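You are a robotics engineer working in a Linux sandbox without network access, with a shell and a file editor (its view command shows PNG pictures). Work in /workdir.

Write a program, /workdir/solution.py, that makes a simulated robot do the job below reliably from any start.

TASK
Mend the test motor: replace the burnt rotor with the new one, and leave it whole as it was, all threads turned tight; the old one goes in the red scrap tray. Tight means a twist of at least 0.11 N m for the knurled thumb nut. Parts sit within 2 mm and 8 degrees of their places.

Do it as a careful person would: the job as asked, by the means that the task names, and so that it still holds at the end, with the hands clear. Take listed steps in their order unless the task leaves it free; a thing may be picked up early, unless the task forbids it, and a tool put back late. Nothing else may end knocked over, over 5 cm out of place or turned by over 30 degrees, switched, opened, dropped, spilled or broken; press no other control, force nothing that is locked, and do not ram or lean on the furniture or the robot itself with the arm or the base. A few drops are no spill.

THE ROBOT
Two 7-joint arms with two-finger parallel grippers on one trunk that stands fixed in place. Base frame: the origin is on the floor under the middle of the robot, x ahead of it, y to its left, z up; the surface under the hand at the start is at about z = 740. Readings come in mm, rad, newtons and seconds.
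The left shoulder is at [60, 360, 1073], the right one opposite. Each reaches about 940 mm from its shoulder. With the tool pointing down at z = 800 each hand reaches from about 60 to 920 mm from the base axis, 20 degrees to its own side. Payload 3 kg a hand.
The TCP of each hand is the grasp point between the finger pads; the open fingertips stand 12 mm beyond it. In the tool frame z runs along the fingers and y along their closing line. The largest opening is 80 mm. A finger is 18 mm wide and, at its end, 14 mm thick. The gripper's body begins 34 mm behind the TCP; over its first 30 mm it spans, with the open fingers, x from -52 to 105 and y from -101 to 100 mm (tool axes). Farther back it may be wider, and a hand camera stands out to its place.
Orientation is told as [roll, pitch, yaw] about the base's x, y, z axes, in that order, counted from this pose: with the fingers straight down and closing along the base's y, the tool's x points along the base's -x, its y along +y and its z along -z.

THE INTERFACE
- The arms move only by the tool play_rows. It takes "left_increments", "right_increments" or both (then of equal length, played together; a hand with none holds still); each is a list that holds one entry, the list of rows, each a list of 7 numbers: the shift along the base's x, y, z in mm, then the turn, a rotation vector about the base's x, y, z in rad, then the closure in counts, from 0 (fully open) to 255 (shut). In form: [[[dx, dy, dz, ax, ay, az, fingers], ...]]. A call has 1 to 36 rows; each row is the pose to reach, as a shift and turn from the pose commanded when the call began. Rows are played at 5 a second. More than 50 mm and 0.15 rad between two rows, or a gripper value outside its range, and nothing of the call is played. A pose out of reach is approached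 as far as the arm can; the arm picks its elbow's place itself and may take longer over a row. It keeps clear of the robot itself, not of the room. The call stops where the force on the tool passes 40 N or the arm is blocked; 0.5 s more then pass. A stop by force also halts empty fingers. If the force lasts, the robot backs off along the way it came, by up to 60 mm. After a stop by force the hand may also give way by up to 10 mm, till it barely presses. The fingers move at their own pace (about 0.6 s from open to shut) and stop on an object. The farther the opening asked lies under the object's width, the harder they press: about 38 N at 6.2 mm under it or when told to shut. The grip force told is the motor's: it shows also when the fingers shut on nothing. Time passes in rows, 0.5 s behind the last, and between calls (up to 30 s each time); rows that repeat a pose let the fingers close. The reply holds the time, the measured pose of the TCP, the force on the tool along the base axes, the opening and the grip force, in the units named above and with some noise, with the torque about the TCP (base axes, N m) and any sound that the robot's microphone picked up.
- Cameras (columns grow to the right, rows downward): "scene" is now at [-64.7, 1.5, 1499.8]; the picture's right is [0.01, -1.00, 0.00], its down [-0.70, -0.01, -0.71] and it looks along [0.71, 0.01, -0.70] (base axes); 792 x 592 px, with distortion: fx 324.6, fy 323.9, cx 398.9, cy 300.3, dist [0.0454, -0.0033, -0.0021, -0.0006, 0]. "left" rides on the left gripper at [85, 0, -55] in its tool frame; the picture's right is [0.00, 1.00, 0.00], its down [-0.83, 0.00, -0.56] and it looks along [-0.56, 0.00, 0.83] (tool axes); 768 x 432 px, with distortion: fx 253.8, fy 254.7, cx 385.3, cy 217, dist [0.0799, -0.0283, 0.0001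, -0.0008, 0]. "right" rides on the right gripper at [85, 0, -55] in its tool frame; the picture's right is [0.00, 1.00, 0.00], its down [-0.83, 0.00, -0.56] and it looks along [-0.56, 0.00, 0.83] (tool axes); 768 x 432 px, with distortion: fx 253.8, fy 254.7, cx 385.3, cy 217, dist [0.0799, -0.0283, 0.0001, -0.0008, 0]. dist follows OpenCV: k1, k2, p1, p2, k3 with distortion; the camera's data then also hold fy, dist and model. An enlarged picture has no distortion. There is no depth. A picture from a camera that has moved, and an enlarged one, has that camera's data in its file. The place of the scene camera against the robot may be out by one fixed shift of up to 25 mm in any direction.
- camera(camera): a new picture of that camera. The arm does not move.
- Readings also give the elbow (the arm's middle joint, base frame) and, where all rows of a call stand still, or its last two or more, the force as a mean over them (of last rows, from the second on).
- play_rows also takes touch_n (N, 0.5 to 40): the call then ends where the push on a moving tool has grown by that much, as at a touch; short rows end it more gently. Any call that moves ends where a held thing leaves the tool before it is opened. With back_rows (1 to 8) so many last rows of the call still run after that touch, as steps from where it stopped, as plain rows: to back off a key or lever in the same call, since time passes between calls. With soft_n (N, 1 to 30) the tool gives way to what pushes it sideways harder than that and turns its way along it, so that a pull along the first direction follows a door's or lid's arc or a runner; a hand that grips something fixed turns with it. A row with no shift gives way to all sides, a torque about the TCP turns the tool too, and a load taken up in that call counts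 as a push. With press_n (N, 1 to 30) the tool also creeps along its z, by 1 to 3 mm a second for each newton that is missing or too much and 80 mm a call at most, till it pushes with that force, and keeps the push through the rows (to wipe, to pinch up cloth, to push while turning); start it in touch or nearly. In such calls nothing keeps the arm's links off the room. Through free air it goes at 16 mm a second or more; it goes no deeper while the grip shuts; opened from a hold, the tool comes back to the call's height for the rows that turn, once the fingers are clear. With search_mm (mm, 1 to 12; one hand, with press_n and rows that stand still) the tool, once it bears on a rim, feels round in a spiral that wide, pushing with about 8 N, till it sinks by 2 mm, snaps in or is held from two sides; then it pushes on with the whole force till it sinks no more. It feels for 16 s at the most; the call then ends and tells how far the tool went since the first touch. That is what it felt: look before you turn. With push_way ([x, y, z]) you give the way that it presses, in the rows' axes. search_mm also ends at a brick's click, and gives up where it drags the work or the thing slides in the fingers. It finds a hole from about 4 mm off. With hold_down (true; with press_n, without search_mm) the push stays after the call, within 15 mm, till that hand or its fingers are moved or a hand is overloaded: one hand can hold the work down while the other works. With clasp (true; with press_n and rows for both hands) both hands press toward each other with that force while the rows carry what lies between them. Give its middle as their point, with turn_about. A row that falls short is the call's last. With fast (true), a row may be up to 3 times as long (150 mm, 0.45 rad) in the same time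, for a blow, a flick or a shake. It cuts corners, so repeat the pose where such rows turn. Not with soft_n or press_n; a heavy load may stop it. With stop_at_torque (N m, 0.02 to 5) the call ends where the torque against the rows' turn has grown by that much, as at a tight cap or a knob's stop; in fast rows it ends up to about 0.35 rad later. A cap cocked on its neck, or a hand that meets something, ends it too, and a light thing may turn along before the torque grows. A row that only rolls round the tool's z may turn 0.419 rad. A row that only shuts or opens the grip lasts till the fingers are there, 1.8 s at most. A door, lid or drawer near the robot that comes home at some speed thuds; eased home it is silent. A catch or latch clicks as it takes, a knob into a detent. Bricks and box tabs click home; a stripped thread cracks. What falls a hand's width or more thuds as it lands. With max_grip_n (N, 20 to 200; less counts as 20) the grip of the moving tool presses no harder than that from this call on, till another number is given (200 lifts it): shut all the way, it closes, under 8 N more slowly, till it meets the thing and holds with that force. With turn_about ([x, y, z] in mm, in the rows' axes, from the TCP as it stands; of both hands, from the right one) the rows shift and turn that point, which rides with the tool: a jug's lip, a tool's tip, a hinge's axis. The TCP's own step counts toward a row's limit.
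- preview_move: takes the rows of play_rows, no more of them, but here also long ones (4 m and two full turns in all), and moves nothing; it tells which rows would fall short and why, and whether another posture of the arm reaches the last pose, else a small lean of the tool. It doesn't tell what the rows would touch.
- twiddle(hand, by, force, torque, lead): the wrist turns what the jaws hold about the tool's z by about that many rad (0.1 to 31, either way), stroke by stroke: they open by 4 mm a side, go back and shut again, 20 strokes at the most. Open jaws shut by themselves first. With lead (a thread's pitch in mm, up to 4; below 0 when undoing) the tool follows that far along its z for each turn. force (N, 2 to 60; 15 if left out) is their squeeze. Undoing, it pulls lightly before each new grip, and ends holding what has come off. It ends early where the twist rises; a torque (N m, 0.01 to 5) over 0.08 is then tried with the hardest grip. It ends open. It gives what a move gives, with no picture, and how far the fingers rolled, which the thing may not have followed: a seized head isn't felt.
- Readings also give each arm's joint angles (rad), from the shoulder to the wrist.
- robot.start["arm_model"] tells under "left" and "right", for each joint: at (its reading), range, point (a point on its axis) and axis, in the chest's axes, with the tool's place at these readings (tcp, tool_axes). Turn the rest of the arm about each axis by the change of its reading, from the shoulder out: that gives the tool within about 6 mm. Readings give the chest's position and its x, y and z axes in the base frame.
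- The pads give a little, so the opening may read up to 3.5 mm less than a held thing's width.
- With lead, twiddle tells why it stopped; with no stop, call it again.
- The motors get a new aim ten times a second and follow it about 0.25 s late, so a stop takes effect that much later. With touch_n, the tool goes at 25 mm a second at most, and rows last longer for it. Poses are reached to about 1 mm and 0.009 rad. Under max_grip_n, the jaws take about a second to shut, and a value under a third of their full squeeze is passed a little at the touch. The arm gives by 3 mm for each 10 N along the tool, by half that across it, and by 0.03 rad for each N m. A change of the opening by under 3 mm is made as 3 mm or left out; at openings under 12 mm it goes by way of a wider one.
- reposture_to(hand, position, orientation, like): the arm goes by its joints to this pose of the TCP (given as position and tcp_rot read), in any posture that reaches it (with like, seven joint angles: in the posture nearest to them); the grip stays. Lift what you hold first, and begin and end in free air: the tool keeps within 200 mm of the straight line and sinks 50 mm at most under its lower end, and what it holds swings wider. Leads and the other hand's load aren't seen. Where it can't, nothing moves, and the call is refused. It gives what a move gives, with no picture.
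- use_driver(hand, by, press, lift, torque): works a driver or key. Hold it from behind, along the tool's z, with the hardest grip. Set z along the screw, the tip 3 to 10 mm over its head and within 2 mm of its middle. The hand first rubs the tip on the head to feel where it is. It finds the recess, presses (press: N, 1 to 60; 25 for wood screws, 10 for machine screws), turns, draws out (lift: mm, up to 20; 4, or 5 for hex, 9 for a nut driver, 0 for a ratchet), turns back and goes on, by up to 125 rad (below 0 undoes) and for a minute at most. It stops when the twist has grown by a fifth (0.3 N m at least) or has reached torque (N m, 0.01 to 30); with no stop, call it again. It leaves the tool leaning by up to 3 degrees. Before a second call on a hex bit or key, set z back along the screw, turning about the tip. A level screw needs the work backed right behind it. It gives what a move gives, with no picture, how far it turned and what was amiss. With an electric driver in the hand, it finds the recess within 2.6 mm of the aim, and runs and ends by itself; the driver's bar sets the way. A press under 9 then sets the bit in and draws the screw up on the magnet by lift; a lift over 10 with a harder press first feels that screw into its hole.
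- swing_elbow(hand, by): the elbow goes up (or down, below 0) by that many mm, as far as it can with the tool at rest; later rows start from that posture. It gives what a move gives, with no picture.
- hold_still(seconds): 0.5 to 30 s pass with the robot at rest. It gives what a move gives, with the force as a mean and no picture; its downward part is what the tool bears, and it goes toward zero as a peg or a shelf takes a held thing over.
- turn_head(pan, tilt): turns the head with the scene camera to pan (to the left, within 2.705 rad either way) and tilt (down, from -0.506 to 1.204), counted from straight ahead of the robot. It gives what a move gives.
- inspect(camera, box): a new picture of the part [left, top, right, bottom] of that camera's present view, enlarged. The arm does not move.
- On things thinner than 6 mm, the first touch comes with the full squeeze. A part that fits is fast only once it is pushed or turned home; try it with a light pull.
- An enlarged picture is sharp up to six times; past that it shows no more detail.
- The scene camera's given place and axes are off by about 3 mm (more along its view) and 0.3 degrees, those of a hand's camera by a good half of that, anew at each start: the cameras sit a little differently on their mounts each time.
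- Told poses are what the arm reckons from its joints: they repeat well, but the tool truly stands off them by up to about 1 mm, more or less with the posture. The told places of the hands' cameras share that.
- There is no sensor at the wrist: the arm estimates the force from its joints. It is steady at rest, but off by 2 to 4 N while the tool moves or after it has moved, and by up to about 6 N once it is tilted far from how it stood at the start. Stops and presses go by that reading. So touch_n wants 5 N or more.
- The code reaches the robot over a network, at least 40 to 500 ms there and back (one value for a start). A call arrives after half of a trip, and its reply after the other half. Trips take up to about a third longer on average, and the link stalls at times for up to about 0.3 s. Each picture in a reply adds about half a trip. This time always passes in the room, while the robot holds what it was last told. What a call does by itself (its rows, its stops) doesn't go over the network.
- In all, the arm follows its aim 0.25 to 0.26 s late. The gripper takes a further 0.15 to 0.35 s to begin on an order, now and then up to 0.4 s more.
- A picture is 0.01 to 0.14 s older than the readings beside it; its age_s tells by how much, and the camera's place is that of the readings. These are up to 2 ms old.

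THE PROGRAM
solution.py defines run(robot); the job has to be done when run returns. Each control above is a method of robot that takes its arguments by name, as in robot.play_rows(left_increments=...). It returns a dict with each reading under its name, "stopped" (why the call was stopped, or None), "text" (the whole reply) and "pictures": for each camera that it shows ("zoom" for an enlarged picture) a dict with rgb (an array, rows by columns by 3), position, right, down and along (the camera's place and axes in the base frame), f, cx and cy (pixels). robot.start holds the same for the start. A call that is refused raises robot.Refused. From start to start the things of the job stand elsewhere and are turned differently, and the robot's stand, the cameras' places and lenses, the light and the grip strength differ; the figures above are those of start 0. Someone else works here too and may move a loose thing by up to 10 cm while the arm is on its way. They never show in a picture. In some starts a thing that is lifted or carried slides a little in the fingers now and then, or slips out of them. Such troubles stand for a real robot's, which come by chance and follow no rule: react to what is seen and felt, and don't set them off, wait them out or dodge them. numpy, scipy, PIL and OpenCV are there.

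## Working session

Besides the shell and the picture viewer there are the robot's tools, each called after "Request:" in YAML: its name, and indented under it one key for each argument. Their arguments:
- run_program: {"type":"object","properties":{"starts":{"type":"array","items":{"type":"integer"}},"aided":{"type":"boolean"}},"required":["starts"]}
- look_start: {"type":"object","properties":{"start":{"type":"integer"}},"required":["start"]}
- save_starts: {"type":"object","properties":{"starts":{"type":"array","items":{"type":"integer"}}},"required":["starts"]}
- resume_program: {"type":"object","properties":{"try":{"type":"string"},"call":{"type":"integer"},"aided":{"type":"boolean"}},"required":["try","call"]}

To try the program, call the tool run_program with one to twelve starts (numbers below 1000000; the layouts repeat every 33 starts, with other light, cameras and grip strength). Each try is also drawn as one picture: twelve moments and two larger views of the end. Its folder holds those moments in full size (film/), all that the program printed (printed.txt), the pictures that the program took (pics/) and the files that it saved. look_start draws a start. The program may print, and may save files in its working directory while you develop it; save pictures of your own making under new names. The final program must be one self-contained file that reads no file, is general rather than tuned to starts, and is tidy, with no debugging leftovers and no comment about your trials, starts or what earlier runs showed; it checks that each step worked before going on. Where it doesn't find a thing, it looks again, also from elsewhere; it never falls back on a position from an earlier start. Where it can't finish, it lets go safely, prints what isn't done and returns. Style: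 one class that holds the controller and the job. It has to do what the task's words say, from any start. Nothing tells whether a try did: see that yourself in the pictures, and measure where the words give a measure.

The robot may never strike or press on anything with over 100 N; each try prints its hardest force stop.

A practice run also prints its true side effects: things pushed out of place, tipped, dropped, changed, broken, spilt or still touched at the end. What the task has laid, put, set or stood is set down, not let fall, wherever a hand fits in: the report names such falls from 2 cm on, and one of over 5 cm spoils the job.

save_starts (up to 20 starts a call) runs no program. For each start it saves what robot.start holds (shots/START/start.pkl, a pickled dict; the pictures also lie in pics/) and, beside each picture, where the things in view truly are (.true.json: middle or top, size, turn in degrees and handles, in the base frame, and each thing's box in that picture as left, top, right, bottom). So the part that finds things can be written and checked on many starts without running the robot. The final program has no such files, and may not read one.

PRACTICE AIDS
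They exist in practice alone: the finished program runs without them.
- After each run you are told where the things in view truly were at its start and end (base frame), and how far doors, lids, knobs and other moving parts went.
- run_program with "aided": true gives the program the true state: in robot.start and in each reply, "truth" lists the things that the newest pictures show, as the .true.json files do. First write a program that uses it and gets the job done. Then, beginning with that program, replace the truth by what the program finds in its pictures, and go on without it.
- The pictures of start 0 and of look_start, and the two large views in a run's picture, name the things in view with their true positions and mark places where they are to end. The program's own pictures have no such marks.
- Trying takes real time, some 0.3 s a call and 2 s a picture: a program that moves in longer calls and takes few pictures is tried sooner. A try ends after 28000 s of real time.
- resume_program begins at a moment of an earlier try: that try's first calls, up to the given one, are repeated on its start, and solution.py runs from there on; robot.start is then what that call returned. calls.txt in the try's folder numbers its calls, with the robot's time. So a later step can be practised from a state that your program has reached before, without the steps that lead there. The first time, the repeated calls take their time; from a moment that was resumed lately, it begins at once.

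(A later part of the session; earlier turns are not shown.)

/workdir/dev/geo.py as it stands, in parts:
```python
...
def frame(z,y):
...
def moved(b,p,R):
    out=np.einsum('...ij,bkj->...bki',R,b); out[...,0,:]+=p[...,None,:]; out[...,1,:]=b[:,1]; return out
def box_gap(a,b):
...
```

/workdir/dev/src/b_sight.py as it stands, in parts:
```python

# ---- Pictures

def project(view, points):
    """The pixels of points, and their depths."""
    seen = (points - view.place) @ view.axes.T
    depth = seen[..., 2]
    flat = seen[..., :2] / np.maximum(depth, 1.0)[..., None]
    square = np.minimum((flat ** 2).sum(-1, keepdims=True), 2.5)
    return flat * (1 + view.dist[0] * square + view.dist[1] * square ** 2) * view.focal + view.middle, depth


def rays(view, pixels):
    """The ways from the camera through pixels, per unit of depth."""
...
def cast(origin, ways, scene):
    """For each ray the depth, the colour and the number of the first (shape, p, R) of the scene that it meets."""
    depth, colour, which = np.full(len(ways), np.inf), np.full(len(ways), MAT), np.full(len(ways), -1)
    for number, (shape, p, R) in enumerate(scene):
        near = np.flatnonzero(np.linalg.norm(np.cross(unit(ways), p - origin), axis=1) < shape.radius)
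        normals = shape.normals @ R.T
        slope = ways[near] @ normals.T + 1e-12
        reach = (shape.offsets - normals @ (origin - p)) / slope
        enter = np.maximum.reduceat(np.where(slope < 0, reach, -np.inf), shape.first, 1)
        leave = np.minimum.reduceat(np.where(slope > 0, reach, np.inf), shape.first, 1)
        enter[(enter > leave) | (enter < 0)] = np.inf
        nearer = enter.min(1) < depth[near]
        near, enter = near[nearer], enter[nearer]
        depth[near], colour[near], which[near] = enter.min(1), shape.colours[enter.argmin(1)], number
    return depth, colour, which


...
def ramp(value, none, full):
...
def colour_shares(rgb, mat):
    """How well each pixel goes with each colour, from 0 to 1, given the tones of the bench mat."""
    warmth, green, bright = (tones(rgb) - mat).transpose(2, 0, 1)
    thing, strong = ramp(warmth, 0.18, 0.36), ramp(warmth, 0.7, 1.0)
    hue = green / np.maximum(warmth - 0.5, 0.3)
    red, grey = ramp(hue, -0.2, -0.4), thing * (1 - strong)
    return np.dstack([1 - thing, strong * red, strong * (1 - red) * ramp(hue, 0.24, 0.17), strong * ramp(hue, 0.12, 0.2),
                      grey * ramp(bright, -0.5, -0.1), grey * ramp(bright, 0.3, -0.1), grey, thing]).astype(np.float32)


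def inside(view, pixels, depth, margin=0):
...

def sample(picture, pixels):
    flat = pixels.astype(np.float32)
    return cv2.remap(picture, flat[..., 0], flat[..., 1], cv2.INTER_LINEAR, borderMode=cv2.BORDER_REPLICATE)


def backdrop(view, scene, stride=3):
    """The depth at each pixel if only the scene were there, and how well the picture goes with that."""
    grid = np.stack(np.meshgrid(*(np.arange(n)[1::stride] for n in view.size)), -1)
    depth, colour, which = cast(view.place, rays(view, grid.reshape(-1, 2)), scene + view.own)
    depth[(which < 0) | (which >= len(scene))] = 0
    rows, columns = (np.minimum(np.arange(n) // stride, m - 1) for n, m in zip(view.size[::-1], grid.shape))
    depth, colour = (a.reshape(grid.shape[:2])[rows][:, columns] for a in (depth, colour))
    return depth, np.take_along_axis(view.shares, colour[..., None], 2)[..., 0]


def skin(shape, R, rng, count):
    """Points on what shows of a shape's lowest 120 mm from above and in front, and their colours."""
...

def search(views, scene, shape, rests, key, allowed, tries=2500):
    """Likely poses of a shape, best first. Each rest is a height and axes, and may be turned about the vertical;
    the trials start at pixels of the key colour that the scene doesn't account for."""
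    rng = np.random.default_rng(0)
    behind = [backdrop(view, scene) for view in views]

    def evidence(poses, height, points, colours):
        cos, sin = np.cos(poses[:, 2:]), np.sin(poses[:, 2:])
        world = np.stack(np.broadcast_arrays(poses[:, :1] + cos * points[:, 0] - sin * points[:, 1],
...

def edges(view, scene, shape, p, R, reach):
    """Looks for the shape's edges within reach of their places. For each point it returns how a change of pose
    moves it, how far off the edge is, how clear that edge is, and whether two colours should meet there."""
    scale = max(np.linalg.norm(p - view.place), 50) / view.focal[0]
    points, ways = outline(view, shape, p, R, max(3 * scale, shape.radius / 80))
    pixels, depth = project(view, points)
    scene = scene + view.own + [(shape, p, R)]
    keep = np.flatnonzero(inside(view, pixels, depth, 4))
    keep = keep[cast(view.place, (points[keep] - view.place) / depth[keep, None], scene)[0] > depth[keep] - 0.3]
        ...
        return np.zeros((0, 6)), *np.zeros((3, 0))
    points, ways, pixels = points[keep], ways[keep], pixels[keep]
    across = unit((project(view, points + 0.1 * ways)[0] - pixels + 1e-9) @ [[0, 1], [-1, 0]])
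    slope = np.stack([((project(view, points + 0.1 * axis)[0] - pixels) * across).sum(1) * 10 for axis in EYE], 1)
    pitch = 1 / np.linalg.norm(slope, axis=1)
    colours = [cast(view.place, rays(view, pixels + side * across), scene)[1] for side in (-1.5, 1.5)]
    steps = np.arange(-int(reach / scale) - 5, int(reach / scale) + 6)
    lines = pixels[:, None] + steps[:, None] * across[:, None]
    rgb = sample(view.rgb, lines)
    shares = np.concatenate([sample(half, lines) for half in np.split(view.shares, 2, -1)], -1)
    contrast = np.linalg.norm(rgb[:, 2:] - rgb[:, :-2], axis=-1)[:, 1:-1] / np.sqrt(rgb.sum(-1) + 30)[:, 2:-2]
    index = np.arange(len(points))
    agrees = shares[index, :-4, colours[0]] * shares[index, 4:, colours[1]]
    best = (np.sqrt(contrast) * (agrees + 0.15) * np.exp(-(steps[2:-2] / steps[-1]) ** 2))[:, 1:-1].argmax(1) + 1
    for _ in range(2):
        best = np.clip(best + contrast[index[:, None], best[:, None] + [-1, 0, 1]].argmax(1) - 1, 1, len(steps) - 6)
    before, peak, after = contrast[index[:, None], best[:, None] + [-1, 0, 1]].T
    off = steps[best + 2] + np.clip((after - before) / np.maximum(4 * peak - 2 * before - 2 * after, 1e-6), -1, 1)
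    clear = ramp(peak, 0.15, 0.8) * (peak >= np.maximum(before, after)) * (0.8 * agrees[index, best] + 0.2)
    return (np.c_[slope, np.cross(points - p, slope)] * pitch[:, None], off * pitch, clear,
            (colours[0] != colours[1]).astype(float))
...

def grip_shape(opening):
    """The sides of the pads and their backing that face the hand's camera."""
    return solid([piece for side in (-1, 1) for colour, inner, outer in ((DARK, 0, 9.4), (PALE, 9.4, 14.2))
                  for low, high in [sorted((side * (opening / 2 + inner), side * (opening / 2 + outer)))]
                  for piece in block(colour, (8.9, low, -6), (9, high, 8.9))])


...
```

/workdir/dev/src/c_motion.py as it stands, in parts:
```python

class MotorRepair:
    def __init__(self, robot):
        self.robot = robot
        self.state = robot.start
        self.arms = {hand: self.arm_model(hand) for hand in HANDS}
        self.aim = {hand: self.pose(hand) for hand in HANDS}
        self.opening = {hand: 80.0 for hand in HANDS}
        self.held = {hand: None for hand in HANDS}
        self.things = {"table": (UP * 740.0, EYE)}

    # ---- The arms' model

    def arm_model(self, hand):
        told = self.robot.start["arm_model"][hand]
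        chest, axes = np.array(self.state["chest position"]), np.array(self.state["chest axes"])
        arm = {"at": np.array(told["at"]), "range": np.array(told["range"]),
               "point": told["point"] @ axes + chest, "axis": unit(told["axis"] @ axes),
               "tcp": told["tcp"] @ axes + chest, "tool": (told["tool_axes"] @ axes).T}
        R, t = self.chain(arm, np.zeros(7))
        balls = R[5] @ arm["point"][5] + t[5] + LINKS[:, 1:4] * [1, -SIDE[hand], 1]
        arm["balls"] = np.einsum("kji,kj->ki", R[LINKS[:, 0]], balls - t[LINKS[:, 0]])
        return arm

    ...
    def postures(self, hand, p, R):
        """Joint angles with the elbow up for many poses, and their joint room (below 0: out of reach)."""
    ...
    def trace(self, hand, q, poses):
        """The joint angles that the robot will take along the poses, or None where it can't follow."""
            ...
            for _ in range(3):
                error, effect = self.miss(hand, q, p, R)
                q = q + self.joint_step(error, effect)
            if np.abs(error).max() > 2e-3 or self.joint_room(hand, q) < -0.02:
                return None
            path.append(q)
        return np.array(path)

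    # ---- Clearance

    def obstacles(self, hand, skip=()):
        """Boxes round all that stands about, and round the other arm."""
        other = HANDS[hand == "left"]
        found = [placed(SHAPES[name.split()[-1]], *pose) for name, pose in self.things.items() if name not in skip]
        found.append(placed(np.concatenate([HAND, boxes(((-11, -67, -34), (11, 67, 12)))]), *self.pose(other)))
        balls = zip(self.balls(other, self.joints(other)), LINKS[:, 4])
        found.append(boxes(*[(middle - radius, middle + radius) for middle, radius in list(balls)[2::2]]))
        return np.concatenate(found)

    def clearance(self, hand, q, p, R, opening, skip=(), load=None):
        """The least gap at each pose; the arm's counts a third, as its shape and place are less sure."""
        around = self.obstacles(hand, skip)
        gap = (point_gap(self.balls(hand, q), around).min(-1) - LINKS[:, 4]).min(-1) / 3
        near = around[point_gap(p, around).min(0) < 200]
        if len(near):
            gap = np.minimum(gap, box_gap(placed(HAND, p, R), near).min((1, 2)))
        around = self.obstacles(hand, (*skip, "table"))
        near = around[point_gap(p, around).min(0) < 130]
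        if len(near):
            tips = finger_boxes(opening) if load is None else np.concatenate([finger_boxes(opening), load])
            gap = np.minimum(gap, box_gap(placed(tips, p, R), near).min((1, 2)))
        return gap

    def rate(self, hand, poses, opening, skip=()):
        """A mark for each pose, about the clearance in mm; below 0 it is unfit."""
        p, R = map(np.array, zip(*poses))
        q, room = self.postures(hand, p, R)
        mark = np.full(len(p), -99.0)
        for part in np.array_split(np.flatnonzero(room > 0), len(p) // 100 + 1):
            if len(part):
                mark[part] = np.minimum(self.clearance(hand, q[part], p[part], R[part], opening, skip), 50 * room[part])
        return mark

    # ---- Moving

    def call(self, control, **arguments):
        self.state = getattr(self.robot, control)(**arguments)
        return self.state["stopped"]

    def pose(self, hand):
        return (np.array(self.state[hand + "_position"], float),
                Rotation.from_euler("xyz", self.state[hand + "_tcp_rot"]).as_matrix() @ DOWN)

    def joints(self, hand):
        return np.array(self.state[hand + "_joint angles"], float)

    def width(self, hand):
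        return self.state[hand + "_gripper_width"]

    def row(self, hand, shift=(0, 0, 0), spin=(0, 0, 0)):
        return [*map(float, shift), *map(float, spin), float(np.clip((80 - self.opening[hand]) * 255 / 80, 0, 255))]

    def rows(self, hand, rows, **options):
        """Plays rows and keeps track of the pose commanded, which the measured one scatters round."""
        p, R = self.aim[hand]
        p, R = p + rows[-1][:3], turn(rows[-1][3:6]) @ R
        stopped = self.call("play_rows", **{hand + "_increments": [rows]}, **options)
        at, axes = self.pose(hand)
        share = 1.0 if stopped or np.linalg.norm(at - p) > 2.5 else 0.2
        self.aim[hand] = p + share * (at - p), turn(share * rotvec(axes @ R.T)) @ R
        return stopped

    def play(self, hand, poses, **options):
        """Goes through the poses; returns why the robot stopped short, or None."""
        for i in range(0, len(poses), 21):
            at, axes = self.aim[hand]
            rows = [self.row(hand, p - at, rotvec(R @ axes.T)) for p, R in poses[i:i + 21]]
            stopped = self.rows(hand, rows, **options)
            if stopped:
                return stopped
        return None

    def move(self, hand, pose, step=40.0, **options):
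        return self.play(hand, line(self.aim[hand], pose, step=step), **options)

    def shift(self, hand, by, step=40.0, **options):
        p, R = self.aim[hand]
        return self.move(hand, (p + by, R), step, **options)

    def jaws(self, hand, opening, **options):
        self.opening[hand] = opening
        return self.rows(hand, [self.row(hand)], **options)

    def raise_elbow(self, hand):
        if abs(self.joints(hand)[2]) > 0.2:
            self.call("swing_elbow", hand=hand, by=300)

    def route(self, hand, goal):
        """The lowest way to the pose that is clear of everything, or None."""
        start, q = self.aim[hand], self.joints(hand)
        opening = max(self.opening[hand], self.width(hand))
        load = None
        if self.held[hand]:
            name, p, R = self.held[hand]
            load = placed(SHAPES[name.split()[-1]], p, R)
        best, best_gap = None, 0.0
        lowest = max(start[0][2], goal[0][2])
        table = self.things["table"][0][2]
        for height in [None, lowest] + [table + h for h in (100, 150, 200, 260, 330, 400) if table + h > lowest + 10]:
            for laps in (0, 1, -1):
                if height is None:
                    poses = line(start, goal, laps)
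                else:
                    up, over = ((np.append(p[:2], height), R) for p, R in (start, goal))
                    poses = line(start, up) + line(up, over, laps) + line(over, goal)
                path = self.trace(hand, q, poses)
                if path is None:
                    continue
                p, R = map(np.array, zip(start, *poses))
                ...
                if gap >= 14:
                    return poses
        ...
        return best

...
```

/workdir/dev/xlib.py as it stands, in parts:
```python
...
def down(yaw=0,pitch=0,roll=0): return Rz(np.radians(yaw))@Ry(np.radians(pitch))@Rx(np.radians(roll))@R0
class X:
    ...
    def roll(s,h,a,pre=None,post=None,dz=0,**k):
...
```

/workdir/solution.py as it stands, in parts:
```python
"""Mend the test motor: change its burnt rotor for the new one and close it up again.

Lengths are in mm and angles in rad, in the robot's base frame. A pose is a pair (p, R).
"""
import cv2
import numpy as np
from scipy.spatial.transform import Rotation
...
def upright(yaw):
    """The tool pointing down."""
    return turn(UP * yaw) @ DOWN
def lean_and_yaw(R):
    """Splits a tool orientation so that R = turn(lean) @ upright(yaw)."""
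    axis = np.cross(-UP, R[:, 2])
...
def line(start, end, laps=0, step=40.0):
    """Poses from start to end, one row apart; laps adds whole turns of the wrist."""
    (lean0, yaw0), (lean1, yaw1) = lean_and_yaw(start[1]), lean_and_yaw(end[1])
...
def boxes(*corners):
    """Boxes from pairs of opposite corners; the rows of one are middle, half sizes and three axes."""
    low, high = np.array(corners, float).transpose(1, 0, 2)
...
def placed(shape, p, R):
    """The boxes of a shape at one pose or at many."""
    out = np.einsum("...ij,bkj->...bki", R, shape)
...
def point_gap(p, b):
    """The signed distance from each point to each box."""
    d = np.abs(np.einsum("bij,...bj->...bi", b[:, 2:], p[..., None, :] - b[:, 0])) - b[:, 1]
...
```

```bash
cd /workdir/dev; cat > src/a_head.py <<'EOF'
"""Mend the test motor: change its burnt rotor for the new one and close it up again.

Lengths are in mm and angles in rad, in the robot's base frame. A pose is a pair (p, R).
Things are found by fitting their shapes to the pictures of the hand cameras. A step that goes
wrong raises RuntimeError; it is taken up again once all that was lost has been found.
"""
from types import SimpleNamespace

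import cv2
import numpy as np
from scipy.spatial.transform import Rotation

HANDS = ("left", "right")
SIDE = {"left": 1, "right": -1}
TABLE = 740.0
UP = np.array([0.0, 0.0, 1.0])
EYE = np.eye(3)
DOWN = np.diag([-1.0, 1.0, -1.0])
FLIP = np.diag([-1.0, -1.0, 1.0])


# ---- Geometry

def unit(v):
    v = np.asarray(v, float)
    return v / np.linalg.norm(v, axis=-1, keepdims=True)


def turn(rotvec):
    return Rotation.from_rotvec(rotvec).as_matrix()


def rotvec(R):
    return Rotation.from_matrix(R).as_rotvec()


def wrap(angle):
    return (angle + np.pi) % (2 * np.pi) - np.pi


def level(angle):
    return np.stack([np.cos(angle), np.sin(angle), np.zeros_like(angle)], -1)


def swing(a, b):
    """The rotation vector that takes one direction to another by the shortest way."""
    axis = np.cross(a, b)
    size = np.linalg.norm(axis)
    return axis * np.arctan2(size, a @ b) / max(size, 1e-9)


def upright(yaw):
    """The tool pointing down."""
    return turn(UP * yaw) @ DOWN


def slanted(azimuth, tilt):
    """The tool coming in from the side of the azimuth, with its camera on that side."""
    return turn(UP * azimuth) @ turn([0, tilt, 0]) @ FLIP @ DOWN


def compose(a, b):
    return a[0] + a[1] @ b[0], a[1] @ b[1]


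def inverse(pose):
    return -pose[1].T @ pose[0], pose[1].T


def raised(pose, by):
    return pose[0] + UP * by, pose[1]


def backed(pose, by):
    return pose[0] - pose[1][:, 2] * by, pose[1]


def apart(a, b):
    """The distance between two poses and the angle between their z axes."""
    return np.linalg.norm(a[0] - b[0]), np.linalg.norm(swing(a[1][:, 2], b[1][:, 2]))


def lean_and_yaw(R):
    """Splits a tool orientation so that R = turn(lean) @ upright(yaw)."""
    lean = swing(-UP, R[:, 2])
    rest = turn(-lean) @ R @ DOWN
    return lean, np.arctan2(rest[1, 0], rest[0, 0])


def line(start, end, laps=0, step=40.0):
    """Poses from start to end, one row apart; laps adds whole turns of the wrist."""
    (lean0, yaw0), (lean1, yaw1) = lean_and_yaw(start[1]), lean_and_yaw(end[1])
    shift, lean, yaw = end[0] - start[0], lean1 - lean0, wrap(yaw1 - yaw0) + 2 * np.pi * laps
    count = int(max(np.linalg.norm(shift) / step, (np.linalg.norm(lean) + abs(yaw)) / 0.14)) + 1
    return [(start[0] + shift * f, turn(lean0 + lean * f) @ upright(yaw0 + yaw * f))
            for f in np.arange(1, count + 1) / count]


def boxes(*corners):
    """Boxes from pairs of opposite corners; the rows of one are middle, half sizes and three axes."""
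    low, high = np.array(corners, float).transpose(1, 0, 2)
    return np.array([[(a + b) / 2, np.abs(b - a) / 2, *EYE] for a, b in zip(low, high)])


def placed(shape, p, R):
    """The boxes of a shape at one pose or at many."""
    out = np.einsum("...ij,bkj->...bki", R, shape)
    out[..., 0, :] += np.asarray(p)[..., None, :]
    out[..., 1, :] = shape[:, 1]
    return out


def heights(b):
    """The lowest and the highest z of each box."""
    half = (np.abs(b[..., 2:, 2]) * b[..., 1, :]).sum(-1)
    return b[..., 0, 2] - half, b[..., 0, 2] + half


def box_gap(a, b):
    """The widest gap along a separating axis between each box of a and each of b; rough from 20 mm on."""
    axes = b[:, 2:].reshape(-1, 3).T
    reach = (np.abs(a[..., 2:, :] @ axes) * a[..., 1, :, None]).sum(-2) + b[:, 1].ravel()
    gaps = np.abs(a[..., 0, :] @ axes - (b[:, 2:] @ b[:, 0, :, None]).ravel()) - reach
    gaps = gaps.reshape(*a.shape[:-2], len(b), 3).max(-1)
    close = np.nonzero(gaps < 20)
    a, b = a[close[:-1]], b[close[-1]]
    axes = np.concatenate([a[:, 2:], np.cross(a[:, 2:, None], b[:, None, 2:]).reshape(-1, 9, 3)], 1)
    size = np.linalg.norm(axes, axis=-1)
    reach = sum(np.abs(axes @ box[:, 2:].swapaxes(1, 2)) @ box[:, 1, :, None] for box in (a, b))
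    gap = (np.abs(axes @ (b[:, 0] - a[:, 0])[..., None]) - reach)[..., 0]
    gaps[close] = np.maximum(gaps[close], np.where(size > 1e-3, gap / np.maximum(size, 1e-3), -np.inf).max(-1))
    return gaps


def point_gap(p, b):
    """The signed distance from each point to each box."""
    along = p @ b[:, 2:].reshape(-1, 3).T - (b[:, 2:] @ b[:, 0, :, None]).ravel()
    d = np.abs(along).reshape(*p.shape[:-1], len(b), 3) - b[:, 1]
    return np.linalg.norm(np.maximum(d, 0), axis=-1) + np.minimum(d.max(-1), 0)


# ---- The robot's shape

def finger_boxes(opening):
    return boxes(*[((-wide, side * opening / 2, back), (wide, side * (opening / 2 + thick), front))
                   for side in (-1, 1)
                   for wide, thick, back, front in ((9, 14, -8, 12), (10, 21, -20, -8), (11, 27, -34, -20))])


# The hand with its camera, in the tool frame.
HAND = boxes(((-24, -101, -60), (24, 101, -34)), ((-33, -101, -126), (33, 101, -60)),
             ((-52, -25, -100), (-20, 25, -45)), ((62, -22, -85), (105, 22, -34)),
             ((20, -10, -105), (80, 10, -50)))
# Balls round the right arm: the joint each follows, its place from the wrist with all joints at zero, its radius.
LINKS = np.array([(3, 82, 0, -384, 72), (3, 40, 0, -330, 62), (4, 0, 0, -265, 57), (4, 0, 10, -210, 56),
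                  (4, 0, 45, -160, 48), (4, 0, 70, -120, 42), (4, 0, 85, -80, 40), (4, 0, 85, -40, 45),
                  (4, 0, 80, 0, 52), (5, 0, 10, 0, 56), (5, -44, 0, -10, 55), (5, -88, 0, -45, 48),
                  (5, -88, 0, 20, 48), (6, -88, 0, 70, 47), (6, -148, 0, 85, 30), (6, -28, 0, 85, 30)])
EOF
cat > src/b_parts.py <<'EOF'


# ---- The things

MAT, RED, COPPER, BRASS, PALE, DARK, STEEL, PRINT, ANY = range(9)


def block(colour, low, high, R=EYE):
    """A convex piece is a colour, a lower and an upper ring of corners, and the box round them."""
    ring = [(low[0], low[1]), (high[0], low[1]), (high[0], high[1]), (low[0], high[1])]
    rings = np.array([[(*corner, z) for corner in ring] for z in (low[2], high[2])], float)
    return moved([(colour, rings, boxes((low, high))[0])], (0, 0, 0), R)


def disc(colour, low, high, radius, upper_radius=None, at=(0, 0)):
    ring = level(np.arange(20) * np.pi / 10)
    rings = np.array([ring * r * 1.008 + (*at, z) for z, r in ((low, radius), (high, upper_radius or radius))])
    return [(colour, rings, boxes((rings.min((0, 1)), rings.max((0, 1))))[0])]


def moved(pieces, p, R=EYE):
    return [(colour, rings @ R.T + p, placed(box[None], p, R)[0]) for colour, rings, box in pieces]


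def paired(pieces):
    return pieces + moved(pieces, (0, 0, 0), FLIP)


def solid(pieces):
    """The faces, edges and boxes of a thing that is made of convex pieces."""
    normals, corners, ends, sides, sharp, first = [], [], [], [], [], []
    for _, (low, high), _ in pieces:
        n, start = len(low), len(normals)
        first.append(start)
        floor = unit(np.cross(low[2] - low[0], low[1] - low[0]))
        normals += [*unit(np.cross(np.roll(low, -1, 0) - low, high - low)), floor, -floor]
        corners += [*low, low[0], high[0]]
        for i in range(n):
            ends += [(low[i - 1], low[i]), (high[i - 1], high[i]), (low[i], high[i])]
            sides += [(start + (i - 1) % n, start + other) for other in (n, n + 1, i)]
            sharp += [True, True, n == 4]
    return SimpleNamespace(normals=np.array(normals), offsets=np.multiply(normals, corners).sum(1), first=first,
                           ends=np.array(ends), sides=np.array(sides), sharp=np.array(sharp),
                           colours=np.array([piece[0] for piece in pieces]),
                           boxes=np.array([piece[2] for piece in pieces]),
                           radius=np.linalg.norm(ends, axis=-1).max())


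def rotor(winding):
    return (disc(STEEL, -42, 54.3, 2.3) + disc(PALE, -31.2, -25, 5) + disc(winding, -25, -22.5, 5, 11)
            + disc(winding, -22.5, -16.3, 11, 13.3) + disc(STEEL, -16.3, 16.3, 14)
            + disc(winding, 16.3, 23.3, 13.3, 11.2) + disc(winding, 23.3, 26.2, 11.2, 5) + disc(winding, 26.2, 39.5, 7))


def grip(p, R, width, cost=0.0):
    """The tool's pose in a part's frame and the part's width there. Parts are fitted with grips of no cost."""
    return SimpleNamespace(pose=(np.array(p, float), R), width=width, cost=cost)


# Each thing's frame has z up as it stands in use. The studs lie along the motor's y.
STUD, PITCH, THREAD = 33.0, 0.8, 4.9
NUTS = ("left nut", "right nut")
SEATS = {"burnt rotor": (0, 0, 52.3), "new rotor": (0, 0, 52.3), "bridge": (0, 0, 102),
         "left nut": (0, STUD, 108.5), "right nut": (0, -STUD, 108.5)}
LYING = turn([0, -np.pi / 2, 0])
PIECES = {
    "table": block(MAT, (0, -560, -40), (1090, 560, 0)) + block(ANY, (0, -1500, -40), (1800, 1500, -0.1)),
    "leaflet": (block(PRINT, (-3, -210, 0), (0, 210, 306), turn([0, -0.518, 0]))
                + block(PRINT, (-193, -210, 0), (-151, 210, 255))),
    "tray": (block(RED, (-65, -80, 0), (65, 80, 3))
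             + paired(block(RED, (60, -80, 0), (65, 80, 40)) + block(RED, (-65, 75, 0), (65, 80, 40))
                      + block(RED, (60, -86, 35), (71, 86, 40)) + block(RED, (-71, 75, 35), (71, 86, 40)))),
    "holder": block(PALE, (-30, -35, 0), (30, 35, 16)) + disc(DARK, 15, 16.1, 3),
    "base": (block(PALE, (-47.5, -61, 0), (47.5, 61, 8))
             + paired(block(BRASS, (16, -48, 8), (22, 48, 16)) + block(BRASS, (-22, 42, 8), (22, 48, 16)))),
    "motor": (block(PALE, (-14, -41, 8), (14, 41, 16)) + block(STEEL, (-10, -28, 16), (10, 28, 32))
              + disc(DARK, 32, 70, 25) + disc(DARK, 69, 70.1, 16)
              + paired(moved(disc(COPPER, -10.5, 10.5, 3.3), (20.5, 0, 75.5), turn([np.pi / 2, 0, 0]))
                       + disc(STEEL, 16, 99, 2.4, at=(0, STUD)) + disc(PALE, 99, 105.8, 2.5, at=(0, STUD))
                       + disc(PALE, 105.8, 107, 2.5, 1.4, (0, STUD)))),
    "bridge": (block(PALE, (-12, -41, -8), (12, 41, 0)) + disc(COPPER, 0, 3, 8) + disc(STEEL, 2, 3.1, 2.7)
               + paired(block(STEEL, (-8, 17, -32), (8, 25, -8)) + disc(STEEL, -8.1, 0.1, 3.1, at=(0, STUD)))),
    "burnt rotor": rotor(DARK),
    "new rotor": rotor(COPPER),
    **{nut: disc(BRASS, -6.5, 6.5, 8.8) + disc(BRASS, -6.6, 6.6, 2.5) for nut in NUTS},
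}
PIECES["whole"] = PIECES["base"] + PIECES["motor"] + [
    piece for name in ("bridge", *NUTS) for piece in moved(PIECES[name], SEATS[name])]
SHAPES = {name: solid(pieces) for name, pieces in PIECES.items()}
# The colour by which each thing is picked out.
KEYS = {"leaflet": PRINT, "tray": RED, "whole": BRASS, "holder": PALE, "bridge": PALE,
        "burnt rotor": DARK, "new rotor": COPPER, **{nut: BRASS for nut in NUTS}}
# How each kind of part lies on a flat top, as height and axes; it is worked with from the first.
RESTS = {"nut": [(6.5, EYE), (9, LYING)], "rotor": [(14.3, LYING)],
         "bridge": [(32, EYE), (12, turn([0, -1.65, 0])), (3, DOWN), (38.5, turn([-0.98, 0, 0]))]}
# Turns that leave each kind of part as it is.
SAME = {"nut": [turn(UP * a) @ over for over in (EYE, DOWN) for a in np.arange(12) * np.pi / 6],
        "rotor": [turn(UP * a) for a in np.arange(24) * np.pi / 12], "bridge": [EYE]}
GRIPS = {
    "nut": [grip((0, 0, 10.5), DOWN, 18)]
    + [grip(p, slanted(0, tilt) @ roll, 18, cost) for roll in (EYE, FLIP)
       for p, tilt, cost in (((5.5, 0, 5.5), np.pi / 4, 2), ((3, 0, 9), 0.35, 1), ((7, 0, 0), np.pi / 2, 3))]
    + [grip((6, 0, 0), slanted(0, np.pi / 2) @ turn(UP * np.pi / 2), 13, 3)],
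    "rotor": [grip((2, 0, 44), slanted(0, np.pi / 4), 14)]
    + [grip((0, 0, 0), turn([skew, 0, 0]) @ slanted(0, np.pi / 2 + tilt) @ roll,
            28 / np.cos(skew) + 18 * abs(np.tan(skew)), 1 + 5 * abs(skew) + 4 * abs(tilt))
       for skew in (0, 0.26, -0.26, 0.52, -0.52) for tilt in (0, 0.35, -0.35, 0.7, -0.7) for roll in (EYE, FLIP)],
    "bridge": [grip((0, y, 0), slanted(np.pi / 2, tilt) @ roll, 24, 3 * abs(tilt) + abs(y) / 10)
               for y in (0, 20, -20) for tilt in (0, 0.4, -0.4, 0.75, -0.75) for roll in (EYE, FLIP)]
    + [grip(half @ p, half @ slanted(0, tilt) @ roll, 50, 2) for half in (EYE, FLIP) for roll in (EYE, FLIP)
       for p, tilt in (((9.5, 0, -26.5), np.pi / 4), ((4, 0, -25), np.pi / 2), ((3, 0, -26), 3 * np.pi / 4),
                       ((0, 0, -24), np.pi))]
    + [grip((side * 3, 0, -2.5), slanted(0, side * np.pi / 2) @ turn(UP * roll), 11, 3)
       for side in (1, -1) for roll in (np.pi / 2, -np.pi / 2)],
}


def kind(name):
    return name.split()[-1]
EOF
python - <<'EOF'
s=open('/workdir/dev/src/b_sight.py').read()
s=s.replace("np.full(len(ways), MAT), np.full","np.full(len(ways), ANY), np.full")
s=s.replace('''    return np.dstack([1 - thing, strong * red, strong * (1 - red) * ramp(hue, 0.24, 0.17), strong * ramp(hue, 0.12, 0.2),
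                      grey * ramp(bright, -0.5, -0.1), grey * ramp(bright, 0.3, -0.1), grey, thing]).astype(np.float32)''','''    return np.dstack([1 - thing, strong * red, strong * (1 - red) * ramp(hue, 0.24, 0.17),
                      strong * ramp(hue, 0.12, 0.2), grey * ramp(bright, -0.5, -0.1), grey * ramp(bright, 0.3, -0.1),
                      grey, thing, np.ones_like(grey)]).astype(np.float32)''')
a=s.index('def sample'); b=s.index('def backdrop')
s=s[:a]+'''def nearest(view, pixels):
    """The row and the column of each point in the picture."""
    column, row = np.moveaxis(np.clip(pixels + 0.5, 0, view.size - 1).astype(int), -1, 0)
    return row, column


'''+s[b:]
a=s.index('def search'); b=s.index('def edges')
s=s[:a]+'''def search(views, scene, shape, key, rests, allowed, free):
    """Likely poses of a shape, best first. Trials start from the rests (a height and axes, turned about the
    vertical) at pixels of the key colour that the scene doesn't account for; free ones may then rise and tip."""
    rng = np.random.default_rng(0)
    behind = [backdrop(view, scene) for view in views]
    spread = np.array([1, 1, free, free, free, 1]) * np.repeat([shape.radius / 2, 1], 3)

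    def evidence(p, R, points, colours):
        world = p[:, None] + points @ R.swapaxes(1, 2)
        weight, total = np.where(colours == key, 2.0, 1.0), 0.0
        for view, (far, explained) in zip(views, behind):
            pixels, depth = project(view, world)
            at = nearest(view, pixels)
            gain = 1.7 * view.shares[(*at, colours)] - 0.7 - explained[at]
            total = total + (gain * (inside(view, pixels, depth) & (depth < far[at] + 5))) @ weight
        return np.where(allowed(p, R), total / weight.sum() / len(views), -9.0)

    found = []
    for height, rest in rests:
        points, colours = skin(shape, rest, rng, 500 if shape.radius > 200 else 150)
        p, R = np.zeros((0, 3)), np.zeros((0, 3, 3))
        for view, (far, explained) in zip(views, behind):
            seeds = np.argwhere((view.shares[..., key] - explained > 0.5) & (far > 0))[:, ::-1]
            if len(seeds) and key in colours:
                count = 6000 // len(views)
                ways, yaws = rays(view, rng.choice(seeds, count)), turn(rng.uniform(-np.pi, np.pi, (count, 1)) * UP)
                spots = (yaws @ rng.choice(points[colours == key], count)[..., None])[..., 0]
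                places = view.place + ways * ((height + spots[:, 2] - view.place[2]) / ways[:, 2])[:, None] - spots
                keep = allowed(places, yaws)
                p, R = np.concatenate([p, places[keep]]), np.concatenate([R, yaws[keep]])
        marks = evidence(p, R, points, colours)
        for _ in range(3):
            if not len(p) or marks.max() < -0.5:
                break
            at, axes = p[marks.argmax()], R[marks.argmax()]
            marks[(np.linalg.norm(p - at, axis=1) < shape.radius) & (R[:, :, 0] @ axes[:, 0] > 0.7)] = -9
            for size in 0.25 * 0.8 ** np.arange(12):
                steps = np.vstack([np.zeros(6), size * spread * rng.normal(size=(80, 6))])
                near_p, near_R = at + steps[:, :3], turn(steps[:, 3:]) @ axes
                gains = evidence(near_p, near_R, points, colours)
                at, axes = near_p[gains.argmax()], near_R[gains.argmax()]
            found.append((gains.max(), (at, axes @ rest)))
    return [pose for mark, pose in sorted(found, key=lambda entry: -entry[0])[:5] if mark > 0]


'''+s[b:]
s=s.replace('''    rgb = sample(view.rgb, lines)
    shares = np.concatenate([sample(half, lines) for half in np.split(view.shares, 2, -1)], -1)
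''','''    rgb = cv2.remap(view.rgb, lines.astype(np.float32), None, cv2.INTER_LINEAR, borderMode=cv2.BORDER_REPLICATE)
    first, second = (view.shares[(*nearest(view, lines), colour[:, None])] for colour in colours)
''').replace("agrees = shares[index, :-4, colours[0]] * shares[index, 4:, colours[1]]","agrees = first[:, :-4] * second[:, 4:]")
s=s.replace('''# ---- Pictures
''','''# ---- Pictures

def optics(picture):
    """The camera's data of a picture, with pixel centres at whole numbers."""
    return SimpleNamespace(place=np.array(picture["position"], float),
                           axes=np.array([picture["right"], picture["down"], picture["along"]], float),
                           focal=np.array([picture["f"], picture.get("fy", picture["f"])]),
                           middle=np.array([picture["cx"], picture["cy"]]) - 0.5,
                           dist=picture.get("dist", (0, 0)), size=np.array(picture["rgb"].shape[1::-1]))

''')
s=s.replace("def grip_shape","def pad_shape")
open('/workdir/dev/src/b_sight.py','w').write(s)

s=open('/workdir/dev/src/c_motion.py').read()
a=s.index('class MotorRepair'); b=s.index("    # ---- The arms' model")
s=s[:a]+'''class MotorRepair:
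    def __init__(self, robot):
        self.robot = robot
        self.state = robot.start
        self.arms = {hand: self.arm_model(hand) for hand in HANDS}
        self.cameras = {hand: self.camera_model(hand) for hand in HANDS}
        self.aim = {hand: self.pose(hand) for hand in HANDS}
        self.free_moves = {hand: 1 for hand in HANDS}
        self.opening = {hand: 50.0 for hand in HANDS}
        self.held = {hand: None for hand in HANDS}
        self.working = HANDS[0]
        self.things = {"table": (UP * TABLE, EYE)}
        self.missing = {}

'''+s[b:]
a=s.index('    # ---- Clearance')
s=s[:a]+'''    # ---- Clearance

    def scene(self, *skip):
        return [(SHAPES[name], *pose) for name, pose in self.things.items() if name not in skip]

    def obstacles(self, *skip):
        return np.concatenate([placed(shape.boxes, p, R) for shape, p, R in self.scene(*skip)])

    def arm_boxes(self, hand):
        balls = list(zip(self.balls(hand, self.joints(hand)), LINKS[:, 4]))[2::2]
        return np.concatenate([placed(np.concatenate([HAND, finger_boxes(80)]), *self.pose(hand)),
                               boxes(*[(middle - radius, middle + radius) for middle, radius in balls])])

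    def clearance(self, hand, q, p, R, tips, around, bonus=0.0):
        """The least gap at each pose. The arm's counts a third, as its shape is less sure;
        the tips' gap to what lies wholly beneath them gets the bonus."""
        gap = (point_gap(self.balls(hand, q), around).min(-1) - LINKS[:, 4]).min(-1) / 3
        near = around[point_gap(p, around).min(0) < 200]
        if not len(near):
            return gap
        tips = placed(tips, p, R)
        beneath = heights(near)[1] < heights(tips)[0][..., None] - 1
        return np.min([gap, box_gap(placed(HAND, p, R), near).min((1, 2)),
                       (box_gap(tips, near) + bonus * beneath).min((1, 2))], 0)

    def rate(self, hand, poses, opening, *skip):
        """A mark for each pose, about the clearance in mm; below 0 it is unfit."""
        marks = np.full(len(poses), -99.0)
        around = self.obstacles(*skip)
        for i in range(0, len(poses), 200):
            p, R = map(np.array, zip(*poses[i:i + 200]))
            q, room = self.postures(hand, p, R)
            ok = np.flatnonzero(room > 0)
            if len(ok):
                gaps = self.clearance(hand, q[ok], p[ok], R[ok], finger_boxes(opening), around, 10.0)
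                marks[i + ok] = np.minimum(gaps, 50 * room[ok])
        return marks

    # ---- Moving

    def call(self, control, **arguments):
        self.state = getattr(self.robot, control)(**arguments)
        return self.state["stopped"]

    def pose(self, hand):
        return (np.array(self.state[hand + "_position"], float),
                Rotation.from_euler("xyz", self.state[hand + "_tcp_rot"]).as_matrix() @ DOWN)

    def joints(self, hand):
        return np.array(self.state[hand + "_joint angles"], float)

    def width(self, hand):
        return self.state[hand + "_gripper_width"]

    def row(self, hand, shift=(0, 0, 0), spin=(0, 0, 0)):
        return [*map(float, shift), *map(float, spin), float(np.clip((80 - self.opening[hand]) * 255 / 80, 0, 255))]

    def reset_aim(self, hand):
        self.aim[hand], self.free_moves[hand] = self.pose(hand), 1

    def rows(self, hand, rows, **options):
        """Plays rows and keeps track of the pose commanded, which the measured one scatters round."""
        p, R = self.aim[hand]
        p, R = p + rows[-1][:3], turn(rows[-1][3:6]) @ R
        stopped = self.call("play_rows", **{hand + "_increments": [rows]}, **options)
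        at, axes = self.pose(hand)
        if stopped or "press_n" in options or np.linalg.norm(at - p) > 2:
            self.reset_aim(hand)
        else:
            share = max(1 / self.free_moves[hand], 0.2)
            self.aim[hand] = p + share * (at - p), turn(share * rotvec(axes @ R.T)) @ R
            self.free_moves[hand] += 1
        load = self.held[hand]
        if load and (self.width(hand) < load.width / 2 or "left the tool" in (stopped or "")):
            self.held[hand] = None
            self.lose(load.name, compose((at, axes), inverse(load.pose)))
        return stopped

    def play(self, hand, poses, **options):
        """Goes through the poses. A stop is a fault, unless a touch was reckoned with."""
        for i in range(0, len(poses), 21):
            at, axes = self.aim[hand]
            stopped = self.rows(hand, [self.row(hand, p - at, rotvec(R @ axes.T)) for p, R in poses[i:i + 21]], **options)
            if stopped and "touch_n" in options:
                return
            if stopped:
                self.missing.update({name: self.things[name] for name in BIG_THINGS if name in self.things})
                raise RuntimeError("the %s arm was stopped: %s" % (hand, stopped))

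    def move(self, hand, pose, step=40.0, **options):
        self.play(hand, line(self.aim[hand], pose, step=step), **options)

    def feel(self, hand, pose):
        """Goes slowly to a pose, but no farther than a touch; returns the distance left."""
        self.move(hand, pose, 5.0, touch_n=10)
        return apart(self.pose(hand), pose)[0]

    def jaws(self, hand, opening):
        self.opening[hand] = opening
        self.rows(hand, [self.row(hand)])

    def route(self, hand, goal):
        """The lowest way to the pose that is clear of everything, or None."""
        start, q, load = self.aim[hand], self.joints(hand), self.held[hand]
        tips, step = finger_boxes(max(self.opening[hand], self.width(hand))), 25.0 if load else 40.0
        if load:
            tips = np.concatenate([tips, placed(SHAPES[load.name].boxes, *inverse(load.pose))])
        around = np.concatenate([self.obstacles(), self.arm_boxes(HANDS[hand == "left"])])
        best, best_gap = None, 0.0
        lowest = max(start[0][2], goal[0][2])
        above = [TABLE + height for height in (70, 110, 145, 190, 240, 330, 400) if TABLE + height > lowest + 10]
        for height in [None, lowest] + above:
            for laps in (0, 1, -1):
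                if height is None:
                    poses = line(start, goal, laps, step)
                else:
                    up, over = ((np.append(p[:2], height), R) for p, R in (start, goal))
                    poses = line(start, up, 0, step) + line(up, over, laps, step) + line(over, goal, 0, step)
                path = self.trace(hand, q, poses)
                if path is None:
                    continue
                gaps = self.clearance(hand, np.vstack([q, path]), *map(np.array, zip(start, *poses)), tips, around)
                gap = gaps.min() - min(gaps[0], gaps[-1], 15.0) + 15.0 if gaps[1:].min() >= min(gaps[0] - 0.5, 0) else -1.0
                if gap >= 14:
                    return poses
                if gap > best_gap:
                    best, best_gap = poses, gap
                break
        return best

    def travel(self, hand, *goals):
        """Goes through free air to the first of the poses that it finds a way to, and returns its number."""
        for _ in range(2):
            if abs(self.joints(hand)[2]) > 0.35:
                self.call("swing_elbow", hand=hand, by=300)
            for number, goal in enumerate(goals[:6]):
                poses = self.route(hand, goal)
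                if poses:
                    self.play(hand, poses)
                    return number
            self.play(hand, self.route(hand, REST_POSE[hand]) or line(self.aim[hand], raised(self.aim[hand], 40)))
        raise RuntimeError("the %s arm finds no clear way" % hand)

    def take_turn(self, hand):
        """Gets the other arm out of the way."""
        other, self.working = HANDS[hand == "left"], hand
        if apart(self.aim[other], REST_POSE[other])[0] > 20:
            self.travel(other, REST_POSE[other])
'''
open('/workdir/dev/src/c_motion.py','w').write(s)
s=open('/workdir/dev/src/a_head.py').read()
s=s.replace('''FLIP = np.diag([-1.0, -1.0, 1.0])
''','''FLIP = np.diag([-1.0, -1.0, 1.0])
REST_POSE = {hand: (np.array([600.0, 440.0 * SIDE[hand], 1080.0]), DOWN) for hand in HANDS}
SURVEY_POSE = {hand: (np.array([585.0, 170.0 * SIDE[hand], 1080.0]), DOWN) for hand in HANDS}
''')
open('/workdir/dev/src/a_head.py','w').write(s)
s=open('/workdir/dev/src/b_parts.py').read()
s=s.replace('''NUTS = ("left nut", "right nut")
''','''NUTS = ("left nut", "right nut")
BIG_THINGS = ("leaflet", "tray", "holder")
''')
open('/workdir/dev/src/b_parts.py','w').write(s)
EOF
grep -h -o "stopped[^\n]\{0,200\}\|left the tool.\{0,200\}" /workdir/runs/0{09,13}_start0/printed.txt | head; grep -h "twidd" /workdir/runs/0{09,13}_start0/printed.txt | cut -c1-600 | head
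```

```text
stopped: it has come off its thread a
stopped i
stopped: it has come off its thread a
stopped i
left the tool; the commanded pose is now the measured one']
stopped i
stopped i
stopped i
stopped: the twist at the wrist rose to the torque asked for']
stopped i
  71.3 twidd r [721.2, -153.2, 869.4] [-0.005, -0.005, -2.382] F [0.0, 0.4, -0.4] w 16.8 26.2 q 0.71 -3.259 ['fingers rolled: -5.411', 'strokes: 2', 'stopped: it has come off its thread and is still held']
  157.7 twidd r [720.0, -87.4, 868.9] [0.007, 0.004, -2.297] F [-0.2, 0.7, 0.6] w 16.8 26.6 q 0.728 -3.248 ['fingers rolled: -5.411', 'strokes: 2', 'stopped: it has come off its thread and is still held']
  320.6 twidd r [721.6, -154.9, 862.5] [-0.005, 0.005, -1.718] F [1.2, 0.3, -0.7] w 26.9 0.0 q -0.389 1.819 ['fingers rolled: 7.994', 'strokes: 4']
  382.0 twidd r [720.1, -154.9, 862.0] [-0.003, 0.01, -1.904] F [0.4, 1.1, 0.5] w 27.9 0.0 q -0.328 2.03 ['fingers rolled: 15.882', 'strokes: 6']
  451.1 twidd r [720.3, -154.9, 861.3] [0.016, 0.014, -0.212] F [0.4, 0.8, 0.1] w 27.7 0.0 q 0.009 0.494 ['fingers rolled: 14.853', 'strokes: 7', 'stopped: the twist at the wrist rose to the torque asked for']
```

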